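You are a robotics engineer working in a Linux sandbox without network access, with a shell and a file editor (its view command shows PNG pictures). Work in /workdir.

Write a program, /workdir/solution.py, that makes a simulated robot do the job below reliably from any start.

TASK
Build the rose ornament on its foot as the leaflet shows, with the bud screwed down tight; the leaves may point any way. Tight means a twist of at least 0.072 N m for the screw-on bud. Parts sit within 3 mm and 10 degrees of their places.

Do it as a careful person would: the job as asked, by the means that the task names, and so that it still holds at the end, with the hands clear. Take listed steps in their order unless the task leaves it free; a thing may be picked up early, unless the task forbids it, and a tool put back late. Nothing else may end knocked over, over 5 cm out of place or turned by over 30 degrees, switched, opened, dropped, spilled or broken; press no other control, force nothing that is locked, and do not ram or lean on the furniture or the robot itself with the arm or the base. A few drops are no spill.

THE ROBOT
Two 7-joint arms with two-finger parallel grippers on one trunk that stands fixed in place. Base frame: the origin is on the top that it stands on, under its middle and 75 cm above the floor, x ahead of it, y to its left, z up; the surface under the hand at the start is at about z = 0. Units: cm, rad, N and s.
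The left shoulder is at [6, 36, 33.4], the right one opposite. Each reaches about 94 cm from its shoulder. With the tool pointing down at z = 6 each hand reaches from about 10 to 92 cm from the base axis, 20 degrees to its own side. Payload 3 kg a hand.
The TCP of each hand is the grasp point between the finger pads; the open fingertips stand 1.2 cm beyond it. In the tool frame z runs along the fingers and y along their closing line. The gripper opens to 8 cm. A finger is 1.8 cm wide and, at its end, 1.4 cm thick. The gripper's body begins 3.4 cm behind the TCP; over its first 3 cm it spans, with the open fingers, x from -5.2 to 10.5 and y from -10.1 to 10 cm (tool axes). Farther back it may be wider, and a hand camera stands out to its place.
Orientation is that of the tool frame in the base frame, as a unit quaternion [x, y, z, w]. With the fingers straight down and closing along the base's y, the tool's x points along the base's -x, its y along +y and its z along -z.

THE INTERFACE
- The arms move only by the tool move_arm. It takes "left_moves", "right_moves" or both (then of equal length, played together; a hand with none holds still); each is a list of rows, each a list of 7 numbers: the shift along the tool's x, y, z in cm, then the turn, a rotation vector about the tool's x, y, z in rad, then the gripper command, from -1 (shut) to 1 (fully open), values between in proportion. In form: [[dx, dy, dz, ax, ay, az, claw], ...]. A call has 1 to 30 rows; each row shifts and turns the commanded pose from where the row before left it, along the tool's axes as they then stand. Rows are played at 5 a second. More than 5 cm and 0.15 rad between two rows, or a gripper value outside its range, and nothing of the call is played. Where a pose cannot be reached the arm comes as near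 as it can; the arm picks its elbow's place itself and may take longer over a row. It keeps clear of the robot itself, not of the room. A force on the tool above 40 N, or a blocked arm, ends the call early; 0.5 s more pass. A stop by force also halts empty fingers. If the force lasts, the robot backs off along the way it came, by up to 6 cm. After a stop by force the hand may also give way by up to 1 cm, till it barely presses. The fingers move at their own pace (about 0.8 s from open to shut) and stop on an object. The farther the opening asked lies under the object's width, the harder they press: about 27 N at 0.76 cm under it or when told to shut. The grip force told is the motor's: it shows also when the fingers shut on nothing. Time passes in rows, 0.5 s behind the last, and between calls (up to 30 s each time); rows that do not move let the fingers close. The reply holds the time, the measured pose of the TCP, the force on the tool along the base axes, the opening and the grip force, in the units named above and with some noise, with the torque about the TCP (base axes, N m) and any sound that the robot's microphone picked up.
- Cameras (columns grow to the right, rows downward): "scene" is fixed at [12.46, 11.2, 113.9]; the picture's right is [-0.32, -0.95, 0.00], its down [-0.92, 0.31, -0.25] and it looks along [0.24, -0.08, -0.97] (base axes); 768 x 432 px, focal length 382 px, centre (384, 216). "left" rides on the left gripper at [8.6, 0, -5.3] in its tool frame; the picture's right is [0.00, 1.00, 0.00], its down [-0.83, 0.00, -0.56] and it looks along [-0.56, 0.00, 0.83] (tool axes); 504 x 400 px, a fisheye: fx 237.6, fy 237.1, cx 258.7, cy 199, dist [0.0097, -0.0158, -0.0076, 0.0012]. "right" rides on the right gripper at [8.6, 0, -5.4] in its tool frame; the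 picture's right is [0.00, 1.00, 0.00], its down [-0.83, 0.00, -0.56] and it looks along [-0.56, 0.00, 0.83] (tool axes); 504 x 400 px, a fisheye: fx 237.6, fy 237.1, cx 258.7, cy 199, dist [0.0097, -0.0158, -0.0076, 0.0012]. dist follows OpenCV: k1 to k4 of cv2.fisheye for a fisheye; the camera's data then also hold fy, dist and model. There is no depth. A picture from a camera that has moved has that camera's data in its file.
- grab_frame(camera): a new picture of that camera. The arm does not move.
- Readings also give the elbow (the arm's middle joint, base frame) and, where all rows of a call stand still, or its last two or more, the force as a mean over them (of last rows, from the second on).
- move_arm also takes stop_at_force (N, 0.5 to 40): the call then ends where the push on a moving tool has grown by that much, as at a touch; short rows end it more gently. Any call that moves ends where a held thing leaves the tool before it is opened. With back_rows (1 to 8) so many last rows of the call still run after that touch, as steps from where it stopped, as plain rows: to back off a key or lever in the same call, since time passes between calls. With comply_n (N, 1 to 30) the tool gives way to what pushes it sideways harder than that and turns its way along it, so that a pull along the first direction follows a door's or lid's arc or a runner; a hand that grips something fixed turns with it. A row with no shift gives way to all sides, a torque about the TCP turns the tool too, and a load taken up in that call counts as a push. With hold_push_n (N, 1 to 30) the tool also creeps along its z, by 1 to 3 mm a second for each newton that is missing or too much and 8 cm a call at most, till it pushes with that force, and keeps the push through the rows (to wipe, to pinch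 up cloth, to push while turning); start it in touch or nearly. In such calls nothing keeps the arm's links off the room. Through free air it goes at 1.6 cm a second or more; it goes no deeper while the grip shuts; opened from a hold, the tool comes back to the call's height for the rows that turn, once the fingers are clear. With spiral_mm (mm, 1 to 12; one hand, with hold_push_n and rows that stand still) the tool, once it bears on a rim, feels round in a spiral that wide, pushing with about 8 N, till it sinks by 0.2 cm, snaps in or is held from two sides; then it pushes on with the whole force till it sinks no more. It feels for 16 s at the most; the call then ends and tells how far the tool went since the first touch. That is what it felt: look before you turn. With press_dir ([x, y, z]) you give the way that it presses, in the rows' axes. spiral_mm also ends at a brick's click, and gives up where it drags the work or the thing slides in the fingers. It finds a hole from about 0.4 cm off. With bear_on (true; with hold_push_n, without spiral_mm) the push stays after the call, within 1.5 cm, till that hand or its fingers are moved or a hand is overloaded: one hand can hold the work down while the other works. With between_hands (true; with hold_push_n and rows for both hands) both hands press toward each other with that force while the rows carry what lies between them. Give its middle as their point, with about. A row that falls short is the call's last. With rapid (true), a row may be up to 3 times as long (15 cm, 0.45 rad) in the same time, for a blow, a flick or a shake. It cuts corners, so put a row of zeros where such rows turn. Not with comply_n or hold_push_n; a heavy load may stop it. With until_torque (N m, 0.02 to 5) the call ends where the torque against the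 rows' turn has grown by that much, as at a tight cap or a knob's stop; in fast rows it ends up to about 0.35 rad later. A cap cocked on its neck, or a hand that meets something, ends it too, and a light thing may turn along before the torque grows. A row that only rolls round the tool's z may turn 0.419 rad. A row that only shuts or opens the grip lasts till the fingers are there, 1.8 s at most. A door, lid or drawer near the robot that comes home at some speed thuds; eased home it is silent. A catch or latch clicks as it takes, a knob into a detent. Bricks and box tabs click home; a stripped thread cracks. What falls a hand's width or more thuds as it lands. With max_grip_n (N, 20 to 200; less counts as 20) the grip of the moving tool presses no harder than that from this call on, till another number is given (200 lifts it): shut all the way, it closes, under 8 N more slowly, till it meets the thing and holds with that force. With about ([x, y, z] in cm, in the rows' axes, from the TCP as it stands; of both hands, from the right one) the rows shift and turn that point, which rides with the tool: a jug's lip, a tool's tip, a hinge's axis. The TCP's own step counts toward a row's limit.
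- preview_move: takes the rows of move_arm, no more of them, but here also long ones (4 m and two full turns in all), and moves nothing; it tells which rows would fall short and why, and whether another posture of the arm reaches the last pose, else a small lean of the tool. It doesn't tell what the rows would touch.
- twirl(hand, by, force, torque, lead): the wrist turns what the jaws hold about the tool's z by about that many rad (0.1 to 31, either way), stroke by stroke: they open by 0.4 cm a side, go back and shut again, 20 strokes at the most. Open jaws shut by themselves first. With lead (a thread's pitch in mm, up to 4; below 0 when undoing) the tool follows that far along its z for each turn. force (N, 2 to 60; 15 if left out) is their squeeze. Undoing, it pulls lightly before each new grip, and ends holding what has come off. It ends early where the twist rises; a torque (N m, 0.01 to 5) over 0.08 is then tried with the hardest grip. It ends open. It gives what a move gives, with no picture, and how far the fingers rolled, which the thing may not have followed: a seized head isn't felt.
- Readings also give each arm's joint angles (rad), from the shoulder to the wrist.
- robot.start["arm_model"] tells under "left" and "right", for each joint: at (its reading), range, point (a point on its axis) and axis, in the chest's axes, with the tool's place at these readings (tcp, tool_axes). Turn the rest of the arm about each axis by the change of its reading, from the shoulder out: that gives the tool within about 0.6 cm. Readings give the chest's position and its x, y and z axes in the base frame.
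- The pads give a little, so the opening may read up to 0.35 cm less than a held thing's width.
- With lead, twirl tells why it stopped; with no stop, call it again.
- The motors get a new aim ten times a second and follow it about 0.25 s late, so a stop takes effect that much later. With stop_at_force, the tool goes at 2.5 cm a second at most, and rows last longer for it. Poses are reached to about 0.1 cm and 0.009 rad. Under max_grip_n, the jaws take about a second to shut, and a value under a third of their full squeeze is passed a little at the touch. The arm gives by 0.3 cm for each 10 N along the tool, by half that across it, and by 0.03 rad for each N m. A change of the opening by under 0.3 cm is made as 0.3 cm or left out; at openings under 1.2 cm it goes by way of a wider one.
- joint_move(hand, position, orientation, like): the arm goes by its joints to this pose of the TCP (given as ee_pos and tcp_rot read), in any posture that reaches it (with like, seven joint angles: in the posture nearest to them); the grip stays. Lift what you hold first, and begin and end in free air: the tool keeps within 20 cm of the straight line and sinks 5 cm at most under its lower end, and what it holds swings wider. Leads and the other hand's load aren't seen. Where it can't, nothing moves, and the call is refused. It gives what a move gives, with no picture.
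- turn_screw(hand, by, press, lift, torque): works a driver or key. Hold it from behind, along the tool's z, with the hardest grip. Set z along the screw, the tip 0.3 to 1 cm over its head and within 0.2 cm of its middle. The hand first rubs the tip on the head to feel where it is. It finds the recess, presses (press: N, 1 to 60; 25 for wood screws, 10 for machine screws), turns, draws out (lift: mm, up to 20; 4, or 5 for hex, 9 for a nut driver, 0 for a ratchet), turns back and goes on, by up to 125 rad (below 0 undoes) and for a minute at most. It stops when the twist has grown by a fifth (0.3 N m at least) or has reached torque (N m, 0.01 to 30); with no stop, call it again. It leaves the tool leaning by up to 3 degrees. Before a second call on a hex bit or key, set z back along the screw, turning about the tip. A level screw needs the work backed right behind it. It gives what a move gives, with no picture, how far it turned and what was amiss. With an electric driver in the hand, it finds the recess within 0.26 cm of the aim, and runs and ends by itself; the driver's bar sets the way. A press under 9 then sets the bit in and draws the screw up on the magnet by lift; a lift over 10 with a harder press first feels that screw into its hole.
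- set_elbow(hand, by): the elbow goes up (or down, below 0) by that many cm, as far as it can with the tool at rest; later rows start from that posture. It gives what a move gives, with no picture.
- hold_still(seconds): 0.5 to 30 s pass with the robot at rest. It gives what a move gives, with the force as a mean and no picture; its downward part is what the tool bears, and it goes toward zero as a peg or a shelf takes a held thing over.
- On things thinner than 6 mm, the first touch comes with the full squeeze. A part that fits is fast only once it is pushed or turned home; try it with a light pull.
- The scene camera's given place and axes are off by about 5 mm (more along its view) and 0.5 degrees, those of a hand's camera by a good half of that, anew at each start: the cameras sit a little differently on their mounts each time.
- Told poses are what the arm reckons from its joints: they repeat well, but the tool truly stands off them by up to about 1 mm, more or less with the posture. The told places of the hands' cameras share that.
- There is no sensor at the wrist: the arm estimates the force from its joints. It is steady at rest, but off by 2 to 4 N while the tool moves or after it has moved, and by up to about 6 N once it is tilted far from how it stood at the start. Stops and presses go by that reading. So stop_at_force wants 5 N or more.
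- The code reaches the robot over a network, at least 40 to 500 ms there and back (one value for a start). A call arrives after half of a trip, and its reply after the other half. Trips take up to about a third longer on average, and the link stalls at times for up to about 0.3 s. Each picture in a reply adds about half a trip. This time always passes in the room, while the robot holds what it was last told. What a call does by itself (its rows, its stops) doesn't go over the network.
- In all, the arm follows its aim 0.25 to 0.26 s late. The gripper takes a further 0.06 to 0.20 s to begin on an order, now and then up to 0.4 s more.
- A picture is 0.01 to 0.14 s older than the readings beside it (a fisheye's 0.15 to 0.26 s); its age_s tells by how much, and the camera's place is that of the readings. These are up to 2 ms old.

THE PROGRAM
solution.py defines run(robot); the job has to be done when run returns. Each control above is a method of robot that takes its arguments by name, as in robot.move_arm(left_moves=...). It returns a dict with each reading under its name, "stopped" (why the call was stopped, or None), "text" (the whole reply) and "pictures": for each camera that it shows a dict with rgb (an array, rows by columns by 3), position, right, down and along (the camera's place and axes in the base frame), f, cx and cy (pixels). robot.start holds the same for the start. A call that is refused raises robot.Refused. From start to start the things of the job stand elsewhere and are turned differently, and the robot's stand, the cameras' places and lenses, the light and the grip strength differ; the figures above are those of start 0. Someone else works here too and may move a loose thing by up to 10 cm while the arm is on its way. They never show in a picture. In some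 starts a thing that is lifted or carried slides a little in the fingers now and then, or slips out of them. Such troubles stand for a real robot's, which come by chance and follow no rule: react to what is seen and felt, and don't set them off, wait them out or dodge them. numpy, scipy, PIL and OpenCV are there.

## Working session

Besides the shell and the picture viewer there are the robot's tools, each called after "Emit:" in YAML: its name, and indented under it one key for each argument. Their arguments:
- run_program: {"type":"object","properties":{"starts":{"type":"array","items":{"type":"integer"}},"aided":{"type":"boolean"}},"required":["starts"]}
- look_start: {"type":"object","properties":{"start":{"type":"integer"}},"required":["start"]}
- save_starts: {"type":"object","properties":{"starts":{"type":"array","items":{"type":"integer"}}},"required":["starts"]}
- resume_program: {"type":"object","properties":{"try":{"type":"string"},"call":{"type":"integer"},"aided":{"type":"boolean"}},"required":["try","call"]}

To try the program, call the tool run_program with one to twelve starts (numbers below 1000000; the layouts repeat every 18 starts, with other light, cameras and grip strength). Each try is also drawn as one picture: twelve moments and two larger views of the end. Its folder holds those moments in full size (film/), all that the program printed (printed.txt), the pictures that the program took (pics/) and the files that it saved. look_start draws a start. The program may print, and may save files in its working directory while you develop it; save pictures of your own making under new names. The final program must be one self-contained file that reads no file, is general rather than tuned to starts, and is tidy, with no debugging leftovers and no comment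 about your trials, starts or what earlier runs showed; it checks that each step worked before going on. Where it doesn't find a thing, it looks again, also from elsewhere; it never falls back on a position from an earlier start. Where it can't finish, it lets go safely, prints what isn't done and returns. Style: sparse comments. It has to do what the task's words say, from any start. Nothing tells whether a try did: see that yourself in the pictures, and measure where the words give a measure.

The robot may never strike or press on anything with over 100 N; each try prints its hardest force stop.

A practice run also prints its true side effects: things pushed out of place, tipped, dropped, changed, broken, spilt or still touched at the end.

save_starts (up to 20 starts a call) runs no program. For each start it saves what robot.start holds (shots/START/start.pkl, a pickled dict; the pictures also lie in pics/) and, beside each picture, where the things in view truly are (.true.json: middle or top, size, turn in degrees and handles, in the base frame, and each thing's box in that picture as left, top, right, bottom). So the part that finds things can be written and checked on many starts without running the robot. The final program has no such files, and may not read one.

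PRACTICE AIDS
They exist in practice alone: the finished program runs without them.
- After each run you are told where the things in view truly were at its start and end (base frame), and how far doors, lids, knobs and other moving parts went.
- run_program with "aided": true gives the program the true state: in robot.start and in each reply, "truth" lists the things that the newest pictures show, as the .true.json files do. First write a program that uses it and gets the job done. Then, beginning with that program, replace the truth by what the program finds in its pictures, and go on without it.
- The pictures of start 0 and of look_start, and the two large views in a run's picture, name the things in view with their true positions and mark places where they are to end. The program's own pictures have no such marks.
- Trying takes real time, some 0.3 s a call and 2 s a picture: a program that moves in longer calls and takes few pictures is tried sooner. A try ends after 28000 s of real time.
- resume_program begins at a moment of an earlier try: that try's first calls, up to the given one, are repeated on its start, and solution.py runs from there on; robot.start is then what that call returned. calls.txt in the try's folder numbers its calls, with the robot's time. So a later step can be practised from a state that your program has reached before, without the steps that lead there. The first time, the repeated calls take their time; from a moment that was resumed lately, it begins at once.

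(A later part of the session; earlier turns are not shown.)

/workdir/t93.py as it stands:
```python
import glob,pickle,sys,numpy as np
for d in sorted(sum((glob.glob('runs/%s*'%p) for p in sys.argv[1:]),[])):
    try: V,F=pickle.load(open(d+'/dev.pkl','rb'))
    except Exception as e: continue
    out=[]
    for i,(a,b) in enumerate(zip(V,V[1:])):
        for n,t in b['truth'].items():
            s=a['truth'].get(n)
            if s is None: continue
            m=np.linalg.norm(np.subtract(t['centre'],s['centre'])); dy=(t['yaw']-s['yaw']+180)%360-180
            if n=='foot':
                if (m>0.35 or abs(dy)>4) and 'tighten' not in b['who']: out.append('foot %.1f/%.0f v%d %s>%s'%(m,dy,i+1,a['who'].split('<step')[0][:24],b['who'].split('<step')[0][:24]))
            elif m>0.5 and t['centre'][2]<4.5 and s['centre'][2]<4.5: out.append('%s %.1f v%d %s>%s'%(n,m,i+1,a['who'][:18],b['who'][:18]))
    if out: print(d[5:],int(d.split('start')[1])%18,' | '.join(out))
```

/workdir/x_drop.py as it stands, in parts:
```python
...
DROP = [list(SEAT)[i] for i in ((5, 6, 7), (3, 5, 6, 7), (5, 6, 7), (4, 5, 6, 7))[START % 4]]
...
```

Emit:
run_program:
  starts: [174,175,176,177,178,179,180,183]
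  aided: true

```text
start 174: the program ran to its end; ended at 2170 s after 1023 calls; force stops 3, the hardest at 63 N; side effects: none; picture: runs/051_start174/film.png
truly, at the start (base frame, cm): ornament foot middle [25.2, -0.5, 8.7], turned 142.0 degrees; long stem sleeve middle [33.3, 27.1, 2.9], turned -162.0 degrees; leaf collar middle [18.2, -16.3, 1.9], turned -36.0 degrees; short stem sleeve middle [28.1, -14.6, 2.2], turned 24.0 degrees; sepal star middle [18.0, 17.8, 1.7], turned -146.0 degrees; large petal cup middle [37.3, 38.6, 2.7], turned 37.0 degrees; medium petal cup middle [31.9, -35.6, 3.1], turned -177.0 degrees; small petal cup middle [28.4, 19.2, 2.9], turned -172.0 degrees; screw-on bud middle [22.0, -37.5, 2.5], turned 50.0 degrees; glue nozzle middle [48.0, -34.5, 16.9], turned to 120.0 degrees (shut 0.0, open 120.0); bird house ornament middle [50.9, -60.7, 13.8], turned -144.0 degrees; glue bottle collar middle [48.0, -34.5, 15.0], turned -128.0 degrees; narrow two-petal cone middle [57.2, -6.9, 0.7], its own corners [[54.7, -7.4, 1.5], [54.6, -7.5, 0.9], [57.1, -9.5, 1.1], [58.5, -5.5, 0.4]], 100% lying open; one-petal cone middle [54.0, -10.1, 0.6], its own corners [[52.4, -8.9, 1.3], [52.3, -11.1, 1.1], [55.7, -10.3, 0.2], [55.7, -9.9, 0.2]], 84% lying open; wide two-petal cone middle [49.6, -3.6, 1.1], its own corners [[46.6, -2.8, 2.3], [48.6, -6.3, 0.1], [49.7, -7.0, 1.5], [51.4, -2.1, 0.4]], 47% lying open; oval sign middle [50.0, -59.5, 9.1], turned -144.0 degrees
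truly, at the end (base frame, cm): ornament foot middle [25.1, -0.5, 8.7], turned 144.0 degrees; long stem sleeve middle [25.2, -0.6, 4.8], turned 158.0 degrees; leaf collar middle [25.1, -0.5, 7.8], turned -25.0 degrees; short stem sleeve middle [25.1, -0.6, 9.8], turned 2.0 degrees; sepal star middle [24.9, -0.3, 11.9], turned -145.0 degrees; large petal cup middle [24.9, -0.5, 14.9], turned 71.0 degrees; medium petal cup middle [25.0, -0.7, 16.1], turned -73.0 degrees; small petal cup middle [24.7, -0.1, 17.4], turned -71.0 degrees; screw-on bud middle [23.4, 0.0, 19.2], turned 68.0 degrees
truly, parts that move: glue nozzle turns from 0 (shut) to 120 (open) degrees: 120 at the start, 120 to 120 on the way, 120 at the end; thirty second key slides from 0 (shut) to 2 (open) mm: -0 at the start, -0 to -0 on the way, -0 at the end; sixty second key slides from 0 (shut) to 2 (open) mm: -0 at the start, -0 to -0 on the way, -0 at the end

start 175: the program ran to its end; ended at 2040 s after 944 calls; force stops 0; side effects: none; picture: runs/051_start175/film.png
truly, at the start (base frame, cm): ornament foot middle [29.5, 2.2, 8.7], turned -112.0 degrees; long stem sleeve middle [34.1, 29.1, 2.9], turned -64.0 degrees; leaf collar middle [20.9, -26.7, 1.9], turned 0.0 degrees; short stem sleeve middle [22.6, -42.9, 2.2], turned -35.0 degrees; sepal star middle [22.7, 19.4, 1.7], turned -84.0 degrees; large petal cup middle [32.7, 39.1, 3.2], turned 72.0 degrees; medium petal cup middle [25.2, -14.4, 3.1], turned -79.0 degrees; small petal cup middle [35.7, 18.9, 2.9], turned -68.0 degrees; screw-on bud middle [44.3, -15.1, 1.6], turned -169.0 degrees; glue nozzle middle [48.0, -34.5, 16.9], turned to 120.0 degrees (shut 0.0, open 120.0); glue bottle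 collar middle [48.0, -34.5, 15.0], turned -128.0 degrees; leaflet middle [66.8, 18.0, 13.3], turned -90.0 degrees; glue bottle middle [48.0, -34.5, 7.8], turned -128.0 degrees; orange middle [64.7, -52.6, 10.6], turned -41.0 degrees; flattened three-petal cone middle [50.9, 18.6, 1.2], its own corners [[50.1, 20.8, 0.1], [47.4, 15.8, 0.0], [56.0, 14.2, 0.5], [50.5, 20.8, 0.3]], 62% lying open; orange middle [67.4, -59.1, 16.4], turned -90.0 degrees
truly, at the end (base frame, cm): ornament foot middle [29.8, 2.8, 8.7], turned -123.0 degrees; long stem sleeve middle [29.8, 2.8, 4.8], turned -106.0 degrees; leaf collar middle [29.7, 2.8, 7.8], turned -53.0 degrees; short stem sleeve middle [29.7, 2.9, 9.8], turned -26.0 degrees; sepal star middle [29.8, 3.2, 11.9], turned 164.0 degrees; large petal cup middle [29.7, 2.6, 15.0], turned 164.0 degrees; medium petal cup middle [29.8, 3.0, 16.1], turned 164.0 degrees; small petal cup middle [29.8, 2.9, 17.1], turned -53.0 degrees; screw-on bud middle [29.8, 2.8, 19.4], turned 87.0 degrees
truly, parts that move: glue nozzle turns from 0 (shut) to 120 (open) degrees: 120 at the start, 120 to 120 on the way, 120 at the end; thirty second key slides from 0 (shut) to 2 (open) mm: -0 at the start, -0 to -0 on the way, -0 at the end; sixty second key slides from 0 (shut) to 2 (open) mm: -0 at the start, -0 to -0 on the way, -0 at the end

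start 176: the program ran to its end; ended at 2393 s after 1092 calls; force stops 0; side effects: none; picture: runs/051_start176/film.png
truly, at the start (base frame, cm): ornament foot middle [26.7, -1.2, 8.7], turned 122.0 degrees; long stem sleeve middle [21.0, 26.1, 2.9], turned -91.0 degrees; leaf collar middle [21.7, -16.3, 1.9], turned -142.0 degrees; short stem sleeve middle [30.8, -13.8, 2.2], turned 153.0 degrees; sepal star middle [22.5, 19.2, 1.7], turned -81.0 degrees; large petal cup middle [22.4, 36.3, 3.2], turned -92.0 degrees; medium petal cup middle [25.7, -32.9, 3.1], turned -160.0 degrees; small petal cup middle [37.2, 19.5, 2.9], turned -128.0 degrees; screw-on bud middle [35.7, -30.9, 2.5], turned 122.0 degrees; glue nozzle middle [48.0, -34.5, 16.9], turned to 120.0 degrees (shut 0.0, open 120.0); bird house ornament middle [50.9, -60.7, 13.8], turned -144.0 degrees; glue bottle collar middle [48.0, -34.5, 15.0], turned -128.0 degrees; oval sign middle [50.0, -59.5, 9.1], turned -144.0 degrees; narrow two-petal cone middle [57.2, -6.9, 0.7], its own corners [[54.7, -7.4, 1.5], [54.6, -7.5, 0.9], [57.1, -9.5, 1.1], [58.5, -5.5, 0.4]], 100% lying open; orange middle [67.4, -59.1, 16.4], turned -90.0 degrees; wide two-petal cone middle [49.6, -3.6, 1.1], its own corners [[46.6, -2.8, 2.3], [48.6, -6.3, 0.1], [49.7, -7.0, 1.5], [51.4, -2.1, 0.4]], 47% lying open
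truly, at the end (base frame, cm): ornament foot middle [26.8, -1.1, 8.7], turned 122.0 degrees; long stem sleeve middle [26.8, -1.1, 4.8], turned -103.0 degrees; leaf collar middle [26.7, -1.1, 7.8], turned 136.0 degrees; short stem sleeve middle [26.7, -1.1, 9.8], turned 150.0 degrees; sepal star middle [26.6, -1.5, 11.9], turned -22.0 degrees; large petal cup middle [27.0, -1.2, 14.9], turned -94.0 degrees; medium petal cup middle [26.6, -1.1, 16.1], turned -94.0 degrees; small petal cup middle [27.3, -0.7, 17.4], turned -26.0 degrees; screw-on bud middle [29.3, 0.2, 19.3], turned 55.0 degrees
truly, parts that move: glue nozzle turns from 0 (shut) to 120 (open) degrees: 120 at the start, 120 to 120 on the way, 120 at the end; thirty second key slides from 0 (shut) to 2 (open) mm: -0 at the start, -0 to -0 on the way, -0 at the end; sixty second key slides from 0 (shut) to 2 (open) mm: -0 at the start, -0 to -0 on the way, -0 at the end

start 177: the program ran to its end; ended at 2317 s after 1087 calls; force stops 0; side effects: none; picture: runs/051_start177/film.png
truly, at the start (base frame, cm): ornament foot middle [28.4, -4.8, 8.7], turned -104.0 degrees; long stem sleeve middle [37.1, 24.0, 2.9], turned 139.0 degrees; leaf collar middle [19.6, -22.8, 1.9], turned -86.0 degrees; short stem sleeve middle [23.8, -40.6, 2.2], turned 17.0 degrees; sepal star middle [21.4, 23.3, 1.7], turned 173.0 degrees; large petal cup middle [25.1, 38.0, 3.2], turned -133.0 degrees; medium petal cup middle [30.5, -29.9, 3.1], turned -16.0 degrees; small petal cup middle [34.9, 16.0, 2.9], turned 62.0 degrees; screw-on bud middle [37.7, -37.9, 1.8], turned 67.0 degrees; glue nozzle middle [48.0, -34.5, 16.9], turned to 120.0 degrees (shut 0.0, open 120.0); glue bottle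 collar middle [48.0, -34.5, 15.0], turned -128.0 degrees; bird house ornament middle [50.9, -60.7, 13.8], turned -144.0 degrees; oval sign middle [50.0, -59.5, 9.1], turned -144.0 degrees; orange middle [64.7, -52.6, 10.6], turned -41.0 degrees; orange middle [67.4, -59.1, 16.4], turned -90.0 degrees; narrow three-petal cone middle [42.9, 1.4, 2.7], its own corners [[40.3, 4.3, 0.2], [41.7, -2.4, 0.2], [45.4, -1.4, 0.2], [46.0, 4.1, 0.1]], 67% lying open
truly, at the end (base frame, cm): ornament foot middle [28.4, -4.8, 8.7], turned -104.0 degrees; long stem sleeve middle [28.4, -4.8, 4.8], turned 127.0 degrees; leaf collar middle [28.4, -4.8, 7.8], turned 125.0 degrees; short stem sleeve middle [28.4, -4.9, 9.8], turned 7.0 degrees; sepal star middle [28.4, -4.4, 11.9], turned -178.0 degrees; large petal cup middle [28.5, -4.6, 14.9], turned -31.0 degrees; medium petal cup middle [28.4, -4.7, 16.1], turned -175.0 degrees; small petal cup middle [28.9, -4.6, 17.5], turned 40.0 degrees; screw-on bud middle [31.1, -3.8, 19.3], turned 92.0 degrees; narrow three-petal cone middle [42.9, 1.4, 2.7], its own corners [[40.3, 4.3, 0.2], [41.7, -2.4, 0.2], [45.4, -1.4, 0.2], [46.0, 4.1, 0.1]], 67% lying open; wide three-petal cone middle [43.2, 9.7, 1.8], its own corners [[39.7, 13.0, 1.6], [40.5, 5.7, 0.9], [42.3, 5.7, 3.0], [45.8, 10.3, 0.3]], 49% lying open; wide two-petal cone middle [49.6, -3.6, 1.1], its own corners [[46.6, -2.8, 2.3], [48.6, -6.3, 0.1], [49.7, -7.0, 1.5], [51.4, -2.1, 0.4]], 47% lying open; parts board middle [25.1, -28.8, 0.5], turned -90.0 degrees; one-petal cone middle [54.1, -10.0, 0.6], its own corners [[52.4, -8.9, 1.3], [52.3, -11.1, 1.1], [55.7, -10.3, 0.2], [55.7, -9.9, 0.2]], 84% lying open; paper bud middle [52.0, -16.9, 0.4], its own corners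 [[50.4, -15.8, 0.5], [50.2, -17.2, 0.5], [53.5, -17.5, 0.2], [53.6, -17.1, 0.2]], 100% lying open; glue nozzle middle [48.0, -34.5, 16.9], turned to 120.0 degrees (shut 0.0, open 120.0)
truly, parts that move: glue nozzle turns from 0 (shut) to 120 (open) degrees: 120 at the start, 120 to 120 on the way, 120 at the end; thirty second key slides from 0 (shut) to 2 (open) mm: -0 at the start, -0 to -0 on the way, -0 at the end; sixty second key slides from 0 (shut) to 2 (open) mm: -0 at the start, -0 to -0 on the way, -0 at the end

start 178: the program ran to its end; ended at 3318 s after 1560 calls; force stops 0; side effects: none; picture: runs/051_start178/film.png
truly, at the start (base frame, cm): ornament foot middle [21.4, -1.8, 8.7], turned -160.0 degrees; long stem sleeve middle [19.7, 22.1, 2.9], turned -93.0 degrees; leaf collar middle [29.7, -19.4, 1.9], turned 5.0 degrees; short stem sleeve middle [28.8, -28.9, 2.2], turned -55.0 degrees; sepal star middle [19.3, 14.3, 1.7], turned 32.0 degrees; large petal cup middle [38.5, 31.7, 2.8], turned 142.0 degrees; medium petal cup middle [34.8, -37.8, 3.1], turned 122.0 degrees; small petal cup middle [31.4, 18.1, 2.9], turned -108.0 degrees; screw-on bud middle [31.0, -2.0, 1.6], turned 73.0 degrees; glue nozzle middle [48.0, -34.5, 16.9], turned to 120.0 degrees (shut 0.0, open 120.0); glue bottle collar middle [48.0, -34.5, 15.0], turned -128.0 degrees; leaflet middle [66.8, 18.0, 13.3], turned -90.0 degrees; bird house ornament middle [50.9, -60.7, 13.8], turned -144.0 degrees; glue bottle middle [48.0, -34.5, 7.8], turned -128.0 degrees; oval sign middle [50.0, -59.5, 9.1], turned -144.0 degrees; orange middle [64.7, -52.6, 10.6], turned -41.0 degrees
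truly, at the end (base frame, cm): ornament foot middle [21.4, -1.8, 8.7], turned -160.0 degrees; long stem sleeve middle [21.4, -1.9, 4.8], turned -110.0 degrees; leaf collar middle [21.4, -1.8, 7.8], turned -59.0 degrees; short stem sleeve middle [21.5, -1.9, 9.8], turned -47.0 degrees; sepal star middle [21.4, -2.2, 11.9], turned -16.0 degrees; large petal cup middle [21.6, -2.1, 14.9], turned -160.0 degrees; medium petal cup middle [21.5, -2.0, 16.1], turned -16.0 degrees; small petal cup middle [30.1, 32.5, 3.4], turned -33.0 degrees; screw-on bud middle [32.1, 34.5, 2.6], turned -64.0 degrees; narrow three-petal cone middle [42.9, 1.4, 2.7], its own corners [[40.3, 4.3, 0.2], [41.7, -2.4, 0.2], [45.4, -1.4, 0.2], [46.0, 4.1, 0.1]], 67% lying open; wide three-petal cone middle [43.2, 9.7, 1.8], its own corners [[39.7, 13.0, 1.6], [40.5, 5.7, 0.9], [42.3, 5.7, 3.0], [45.8, 10.3, 0.3]], 49% lying open; parts board middle [25.5, 26.2, 0.5], turned -91.0 degrees; wide two-petal cone middle [49.6, -3.6, 1.1], its own corners [[46.6, -2.8, 2.3], [48.6, -6.3, 0.1], [49.7, -7.0, 1.5], [51.4, -2.1, 0.4]], 47% lying open; flattened three-petal cone middle [50.9, 18.6, 1.2], its own corners [[50.1, 20.8, 0.1], [47.4, 15.8, 0.0], [56.0, 14.2, 0.5], [50.5, 20.8, 0.3]], 62% lying open; parts board middle [26.2, -28.5, 0.5], turned -90.0 degrees; one-petal cone middle [54.1, -10.0, 0.6], its own corners [[52.4, -8.9, 1.3], [52.3, -11.1, 1.1], [55.7, -10.3, 0.2], [55.7, -9.9, 0.2]], 84% lying open
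truly, parts that move: glue nozzle turns from 0 (shut) to 120 (open) degrees: 120 at the start, 120 to 120 on the way, 120 at the end; thirty second key slides from 0 (shut) to 2 (open) mm: -0 at the start, -0 to -0 on the way, -0 at the end; sixty second key slides from 0 (shut) to 2 (open) mm: -0 at the start, -0 to -0 on the way, -0 at the end

start 179: the program ran to its end; ended at 2622 s after 1141 calls; force stops 0; side effects: none; picture: runs/051_start179/film.png
truly, at the start (base frame, cm): ornament foot middle [30.0, -2.6, 8.7], turned -144.0 degrees; long stem sleeve middle [18.7, 39.2, 2.9], turned 140.0 degrees; leaf collar middle [22.2, -22.3, 1.9], turned -95.0 degrees; short stem sleeve middle [32.4, -11.5, 1.1], turned 4.0 degrees; sepal star middle [18.1, 15.1, 1.7], turned -26.0 degrees; large petal cup middle [38.8, 37.5, 2.7], turned -88.0 degrees; medium petal cup middle [34.1, -36.5, 3.1], turned -65.0 degrees; small petal cup middle [30.2, 16.8, 2.9], turned 174.0 degrees; screw-on bud middle [23.9, -37.3, 2.5], turned 179.0 degrees; glue nozzle middle [48.0, -34.5, 16.9], turned to 120.0 degrees (shut 0.0, open 120.0); glue bottle collar middle [48.0, -34.5, 15.0], turned -128.0 degrees; thirty second key middle [20.7, -55.9, 9.9], slid to -0.0 (shut 0.0, open 0.2); bird house ornament middle [50.9, -60.7, 13.8], turned -144.0 degrees; wide two-petal cone middle [49.6, -3.6, 1.1], its own corners [[46.6, -2.8, 2.3], [48.6, -6.3, 0.1], [49.7, -7.0, 1.5], [51.4, -2.1, 0.4]], 47% lying open; narrow two-petal cone middle [57.2, -6.8, 0.7], its own corners [[54.7, -7.4, 1.5], [54.6, -7.5, 0.9], [57.1, -9.5, 1.1], [58.5, -5.5, 0.4]], 100% lying open; sixty second key middle [20.7, -58.9, 9.9], slid to -0.0 (shut 0.0, open 0.2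)
truly, at the end (base frame, cm): ornament foot middle [30.1, -2.6, 8.7], turned -143.0 degrees; long stem sleeve middle [30.0, -2.5, 4.8], turned 90.0 degrees; leaf collar middle [30.1, -2.6, 7.8], turned -132.0 degrees; short stem sleeve middle [30.1, -2.6, 9.8], turned -31.0 degrees; sepal star middle [30.4, -2.7, 11.9], turned 78.0 degrees; large petal cup middle [30.0, -2.8, 14.9], turned 148.0 degrees; medium petal cup middle [30.1, -2.5, 16.1], turned 146.0 degrees; small petal cup middle [30.7, -2.8, 17.4], turned -141.0 degrees; screw-on bud middle [32.6, -3.5, 19.2], turned -101.0 degrees
truly, parts that move: glue nozzle turns from 0 (shut) to 120 (open) degrees: 120 at the start, 120 to 120 on the way, 120 at the end; thirty second key slides from 0 (shut) to 2 (open) mm: -0 at the start, -0 to -0 on the way, -0 at the end; sixty second key slides from 0 (shut) to 2 (open) mm: -0 at the start, -0 to -0 on the way, -0 at the end

start 180: the program ran to its end; ended at 2224 s after 1040 calls; force stops 0; side effects: none; picture: runs/051_start180/film.png
truly, at the start (base frame, cm): ornament foot middle [21.7, -1.9, 8.7], turned 71.0 degrees; long stem sleeve middle [20.0, 24.7, 2.9], turned -90.0 degrees; leaf collar middle [35.8, -14.5, 1.9], turned 8.0 degrees; short stem sleeve middle [31.1, -22.7, 2.2], turned -177.0 degrees; sepal star middle [22.1, 13.6, 1.7], turned -12.0 degrees; large petal cup middle [35.8, 38.7, 3.2], turned -127.0 degrees; medium petal cup middle [35.7, -36.6, 3.1], turned -112.0 degrees; small petal cup middle [33.4, 17.1, 2.9], turned -123.0 degrees; screw-on bud middle [21.5, -15.1, 2.5], turned 1.0 degrees; glue nozzle middle [48.0, -34.5, 16.9], turned to 120.0 degrees (shut 0.0, open 120.0); glue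 bottle collar middle [48.0, -34.5, 15.0], turned -128.0 degrees; bird house ornament middle [50.9, -60.7, 13.8], turned -144.0 degrees; oval sign middle [50.0, -59.5, 9.1], turned -144.0 degrees; glue bottle middle [48.0, -34.5, 7.8], turned -128.0 degrees; orange middle [64.7, -52.6, 10.6], turned -41.0 degrees; orange middle [67.4, -59.1, 16.4], turned -90.0 degrees
truly, at the end (base frame, cm): ornament foot middle [21.6, -1.9, 8.7], turned 71.0 degrees; long stem sleeve middle [21.7, -1.9, 4.8], turned -108.0 degrees; leaf collar middle [21.7, -1.9, 7.8], turned -43.0 degrees; short stem sleeve middle [21.7, -1.9, 9.8], turned -176.0 degrees; sepal star middle [21.6, -2.3, 11.9], turned 0.0 degrees; large petal cup middle [21.4, -1.8, 14.9], turned 71.0 degrees; medium petal cup middle [21.8, -1.9, 16.1], turned 71.0 degrees; small petal cup middle [22.2, -2.1, 17.4], turned -76.0 degrees; screw-on bud middle [24.3, -3.1, 19.4], turned -136.0 degrees
truly, parts that move: glue nozzle turns from 0 (shut) to 120 (open) degrees: 120 at the start, 120 to 120 on the way, 120 at the end; thirty second key slides from 0 (shut) to 2 (open) mm: -0 at the start, -0 to -0 on the way, -0 at the end; sixty second key slides from 0 (shut) to 2 (open) mm: -0 at the start, -0 to -0 on the way, -0 at the end

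start 183: the program ran to its end; ended at 1818 s after 945 calls; force stops 0; side effects: none; picture: runs/051_start183/film.png
truly, at the start (base frame, cm): ornament foot middle [21.9, 1.0, 8.7], turned -95.0 degrees; long stem sleeve middle [35.6, 28.8, 2.9], turned 136.0 degrees; leaf collar middle [36.4, -11.0, 1.4], turned 20.0 degrees; short stem sleeve middle [27.4, -29.4, 2.2], turned -84.0 degrees; sepal star middle [22.5, 18.9, 1.7], turned -80.0 degrees; large petal cup middle [25.5, 39.5, 3.2], turned 7.0 degrees; medium petal cup middle [38.6, -29.1, 2.6], turned 86.0 degrees; small petal cup middle [31.9, 17.8, 2.9], turned 67.0 degrees; screw-on bud middle [19.0, -27.6, 2.5], turned -14.0 degrees; glue nozzle middle [48.0, -34.5, 16.9], turned to 120.0 degrees (shut 0.0, open 120.0); glue bottle collar middle [48.0, -34.5, 15.0], turned -128.0 degrees; leaflet middle [66.8, 18.0, 13.3], turned -90.0 degrees; flattened three-petal cone middle [50.9, 18.6, 1.2], its own corners [[50.1, 20.8, 0.1], [47.4, 15.8, 0.0], [56.0, 14.2, 0.5], [50.5, 20.8, 0.3]], 62% lying open; glue bottle middle [48.0, -34.5, 7.8], turned -128.0 degrees; wide three-petal cone middle [43.2, 9.7, 1.8], its own corners [[39.7, 13.0, 1.6], [40.5, 5.7, 0.9], [42.3, 5.7, 3.0], [45.8, 10.3, 0.3]], 49% lying open; narrow three-petal cone middle [42.9, 1.4, 2.7], its own corners [[40.3, 4.3, 0.2], [41.7, -2.4, 0.2], [45.4, -1.4, 0.2], [46.0, 4.1, 0.1]], 67% lying open
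truly, at the end (base frame, cm): ornament foot middle [22.0, 1.0, 8.7], turned -109.0 degrees; long stem sleeve middle [22.0, 1.0, 4.8], turned 135.0 degrees; leaf collar middle [22.0, 1.0, 7.8], turned 17.0 degrees; short stem sleeve middle [22.0, 1.0, 9.8], turned 75.0 degrees; sepal star middle [22.3, 1.2, 11.9], turned 106.0 degrees; large petal cup middle [22.0, 0.9, 15.0], turned 177.0 degrees; medium petal cup middle [21.9, 1.2, 16.1], turned 178.0 degrees; small petal cup middle [21.9, 1.0, 17.1], turned 105.0 degrees; screw-on bud middle [22.0, 1.0, 19.4], turned -125.0 degrees
truly, parts that move: glue nozzle turns from 0 (shut) to 120 (open) degrees: 120 at the start, 120 to 120 on the way, 120 at the end; thirty second key slides from 0 (shut) to 2 (open) mm: -0 at the start, -0 to -0 on the way, -0 at the end; sixty second key slides from 0 (shut) to 2 (open) mm: -0 at the start, -0 to -0 on the way, -0 at the end
```

```bash
cd /workdir; cat > lg2.sh <<'E'
for d in runs/$1*; do echo "== $d"; grep -h "^DROP\|^Trouble\|^Runtime\|^The rose\|^Not done\|Error\|^ONSTEM.*a[sb]" $d/log.txt | grep -v "Trouble: dropped\|raise Runt" | cut -c1-130 | uniq -c | cut -c6-; done
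E
sh lg2.sh 051; python3 t93.py 051 | grep -o "^[0-9_start]* \|foot[^|]*"
```

```text
== runs/051_start174
 1 Trouble: the right hand did not get there: stopped in row 6 (right hand): the held thing left the tool; the commanded pose is now 
 1 DROP medium cup [ 0.95 -1.5  20.59]
 1 ONSTEM medium cup askew truth [ 2.56 -1.7  18.4 ] 31
 1 DROP small cup [ 0.68  0.7  20.61]
 1 DROP bud [ 1.57  0.19 21.78]
 1 ONSTEM bud askew truth [-2.41 -0.72 19.3 ] 72
 1 Trouble: the bud has been moved
 1 ONSTEM bud askew truth [-2.41 -0.72 19.3 ] 72
 1 Trouble: the bud does not sit in the hand as it should
 1 Trouble: the left hand did not get there: stopped in row 5 (left hand): the force on the tool passed its limit at 63 N (the readin
 1 ONSTEM bud askew truth [-2.01 -0.42 19.2 ] 78
 1 Trouble: the bud does not sit in the hand as it should
 1 Trouble: the left hand did not get there: stopped in row 5 (left hand): the force on the tool passed its limit at 40 N (the readin
 1 ONSTEM bud askew truth [-1.01 -0.42 19.4 ] 71
 1 Trouble: the bud does not sit in the hand as it should
 1 Trouble: the right hand did not get there: stopped in row 5 (right hand): the force on the tool passed its limit at 62 N (the read
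 1 ONSTEM bud absent truth [-1.81  0.48 19.2 ] 69
 1 Trouble: the bud is not to be seen
 1 ONSTEM bud askew truth [-1.71  0.58 19.2 ] 69
 1 Trouble: the bud has been moved
 1 ONSTEM bud absent truth [-1.71  0.58 19.2 ] 69
 1 Trouble: the bud is not to be seen
 1 Not done: the bud is not on the stem, the bud is not tight.
== runs/051_start175
 1 Trouble: the short sleeve is not where it was seen
 1 DROP large cup [ 0.14 -0.15 19.94]
 1 ONSTEM large cup askew truth [-0.79  0.03 17.4 ] 16
 1 DROP medium cup [ 0.53  0.42 19.02]
 1 ONSTEM medium cup askew truth [ 1.18  1.53 18.6 ] 44
 1 DROP small cup [-0.04  0.8  21.37]
 1 DROP bud [-0.05 -0.76 21.04]
 1 ONSTEM bud askew truth [ 1.33 -2.22 19.2 ] 56
 1 Trouble: the bud has been moved
 1 ONSTEM bud askew truth [ 1.33 -2.22 19.2 ] 56
 1 Trouble: the bud has been moved
 1 ONSTEM bud askew truth [ 1.33 -2.22 19.2 ] 56
 1 Trouble: the left hand did not get there: stopped in row 5 (left hand): the held thing left the tool; the commanded pose is now th
 1 ONSTEM bud absent truth [ 25.43 -31.42   1.6 ] 89
 1 The rose is built and its bud is tight.
== runs/051_start176
 1 DROP medium cup [ 1.04  0.72 20.63]
 1 ONSTEM medium cup askew truth [ 0.86  2.45 18.5 ] 37
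 1 Trouble: the left arm was stopped: stopped (left hand): the held thing left the tool; the commanded pose is now the measured one
 1 ONSTEM medium cup absent truth [ 3.06 51.15  2.2 ] 0
 1 DROP small cup [ 0.56 -0.64 21.48]
 1 ONSTEM small cup askew truth [ 1.34 -1.34 18.8 ] 29
 1 DROP bud [ 0.77  1.3  21.6 ]
 1 ONSTEM bud askew truth [ 2.5   1.28 19.3 ] 56
 1 Trouble: there is no way to get at the bud
 1 ONSTEM bud askew truth [ 2.5   1.28 19.3 ] 56
 1 Trouble: there is no way to get at the bud
 1 ONSTEM bud askew truth [ 2.5   1.28 19.3 ] 56
 1 Trouble: the bud has been moved
 1 ONSTEM bud askew truth [ 2.5   1.28 19.3 ] 56
 1 Trouble: there is no way to get at the bud
 1 ONSTEM bud askew truth [ 2.5   1.28 19.3 ] 56
 1 Trouble: there is no way to get at the bud
 1 ONSTEM bud askew truth [ 2.5   1.28 19.3 ] 56
 1 Trouble: the bud has been moved
 1 ONSTEM bud absent truth [ 2.5   1.28 19.3 ] 56
 1 Trouble: the bud is not to be seen
 1 ONSTEM bud absent truth [ 2.52  1.27 19.3 ] 56
 1 Trouble: the bud is not to be seen
 1 ONSTEM bud absent truth [ 2.51  1.26 19.3 ] 56
 1 Not done: the bud is not on the stem, the bud is not tight.
== runs/051_start177
 1 Trouble: the fingers can't get round the short sleeve
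 1 DROP sepal star [-0.15  0.34 19.89]
 1 DROP medium cup [ 0.41 -0.68 19.94]
 1 ONSTEM medium cup askew truth [ 1.31 -2.11 18.5 ] 42
 1 Trouble: the left hand did not get there: stopped in row 6 (left hand): the held thing left the tool; the commanded pose is now th
 1 DROP small cup [ 0.56 -0.1  21.34]
 1 DROP bud [ 1.08  0.75 21.41]
 1 ONSTEM bud askew truth [ 2.72  1.02 19.3 ] 68
 1 Trouble: the bud has been moved
 1 ONSTEM bud askew truth [ 2.72  1.02 19.3 ] 68
 1 Trouble: the bud has been moved
 1 ONSTEM bud askew truth [ 2.72  1.02 19.3 ] 68
 1 Trouble: the bud has been moved
 1 ONSTEM bud askew truth [ 2.72  1.02 19.3 ] 68
 1 Trouble: the bud has been moved
 1 ONSTEM bud askew truth [ 2.72  1.02 19.3 ] 68
 1 Trouble: the bud has been moved
 1 ONSTEM bud askew truth [ 2.72  1.02 19.3 ] 68
 1 Trouble: the bud has been moved
 1 ONSTEM bud absent truth [ 2.72  1.02 19.3 ] 68
 1 Trouble: the bud is not to be seen
 1 ONSTEM bud absent truth [ 2.72  1.06 19.3 ] 68
 1 Trouble: the bud is not to be seen
 1 ONSTEM bud absent truth [ 2.7   1.04 19.3 ] 68
 1 RuntimeError: too many troubles
== runs/051_start178
 1 Trouble: the leaf collar has been moved
 2 Trouble: there is no clear way for the left arm
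 1 ONSTEM medium cup absent truth [ 13.43 -35.89   3.1 ] 0
 1 DROP medium cup [ 0.7  -0.11 20.34]
 1 DROP small cup [ 0.14  0.86 21.25]
 1 DROP bud [ 0.65  0.09 21.58]
 1 ONSTEM bud askew truth [ 2.45  0.44 19.4 ] 48
 1 ONSTEM small cup absent truth [ 8.75 34.44  3.4 ] 80
 1 Trouble: there is no way to get at the small cup
 1 Trouble: the small cup is not where it was seen
 1 Trouble: the small cup is not to be seen
 1 ONSTEM small cup absent truth [ 8.72 34.43  3.4 ] 80
 1 Trouble: the small cup is not to be seen
 1 ONSTEM small cup absent truth [ 8.71 34.38  3.4 ] 80
 1 Trouble: the small cup is not to be seen
 1 ONSTEM small cup absent truth [ 8.72 34.4   3.4 ] 80
 1 Trouble: the small cup is not where it was seen
 1 Trouble: the small cup is not to be seen
 1 ONSTEM small cup absent truth [ 8.72 34.4   3.4 ] 80
 1 Trouble: the small cup is not to be seen
 1 ONSTEM small cup absent truth [ 8.73 34.42  3.4 ] 80
 1 Trouble: the small cup is not to be seen
 1 RuntimeError: too many troubles
== runs/051_start179
 1 DROP large cup [ 0.46  0.41 20.56]
 1 ONSTEM large cup absent truth [10.96 -0.01  2.3 ] 0
 1 DROP medium cup [-0.04 -0.58 19.18]
 1 DROP small cup [ 0.64 -0.47 20.45]
 1 DROP bud [ 0.5  -0.47 21.76]
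 1 ONSTEM bud askew truth [ 2.49 -0.92 19.2 ] 56
 1 Trouble: there is no way to get at the bud
 1 ONSTEM bud askew truth [ 2.49 -0.92 19.2 ] 56
 1 Trouble: there is no way to get at the bud
 1 ONSTEM bud askew truth [ 2.49 -0.92 19.2 ] 56
 1 Trouble: there is no way to get at the bud
 1 ONSTEM bud askew truth [ 2.49 -0.92 19.2 ] 56
 1 Trouble: the bud has been moved
 1 ONSTEM bud askew truth [ 2.49 -0.92 19.2 ] 56
 1 Trouble: there is no way to get at the bud
 1 ONSTEM bud absent truth [ 2.49 -0.92 19.2 ] 56
 1 Trouble: the bud is not to be seen
 1 ONSTEM bud absent truth [ 2.55 -0.97 19.2 ] 56
 1 Trouble: the bud is not to be seen
 1 ONSTEM bud absent truth [ 2.54 -0.95 19.2 ] 56
 1 Trouble: the bud is not to be seen
 1 ONSTEM bud absent truth [ 2.55 -0.97 19.2 ] 56
 1 Trouble: the bud is not to be seen
 1 ONSTEM bud absent truth [ 2.56 -0.95 19.2 ] 56
 1 Not done: the bud is not on the stem, the bud is not tight.
== runs/051_start180
 1 DROP medium cup [-0.18 -0.87 20.01]
 1 ONSTEM medium cup askew truth [-0.27 -2.28 18.5 ] 44
 1 Trouble: the left hand did not get there: stopped in row 4 (left hand): the held thing left the tool; the commanded pose is now th
 1 DROP small cup [ 0.38  0.85 20.23]
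 1 DROP bud [ 1.3  -0.56 21.  ]
 1 ONSTEM bud askew truth [ 2.62 -1.23 19.4 ] 69
 1 Trouble: the bud has been moved
 1 ONSTEM bud askew truth [ 2.62 -1.23 19.4 ] 69
 1 Trouble: the bud has been moved
 1 ONSTEM bud askew truth [ 2.62 -1.23 19.4 ] 69
 1 Trouble: the bud has been moved
 1 ONSTEM bud askew truth [ 2.62 -1.23 19.4 ] 69
 1 Trouble: the bud has been moved
 1 ONSTEM bud askew truth [ 2.62 -1.23 19.4 ] 69
 1 Trouble: the bud has been moved
 1 ONSTEM bud askew truth [ 2.62 -1.23 19.4 ] 69
 1 Trouble: the bud has been moved
 1 ONSTEM bud absent truth [ 2.62 -1.23 19.4 ] 69
 1 Trouble: the bud is not to be seen
 1 ONSTEM bud absent truth [ 2.55 -1.19 19.4 ] 69
 1 Trouble: the bud is not to be seen
 1 ONSTEM bud absent truth [ 2.59 -1.2  19.4 ] 69
 1 Not done: the bud is not on the stem, the bud is not tight.
== runs/051_start183
 1 DROP large cup [ 0.93 -0.28 20.63]
 1 ONSTEM large cup absent truth [7.47 8.77 2.3 ] 0
 1 DROP medium cup [ 0.19 -1.08 19.09]
 1 ONSTEM medium cup askew truth [ 0.74 -2.49 18.6 ] 36
 1 DROP small cup [-0.37  0.76 21.48]
 1 DROP bud [ 0.9   0.05 21.52]
 1 ONSTEM bud askew truth [ 3.31  1.46 19.5 ] 90
 1 Trouble: the bud does not go on the stud
 1 The rose is built and its bud is tight.
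051_start174 
051_start175 
051_start177 
051_start178 
051_start179 
051_start180 
051_start183 
```

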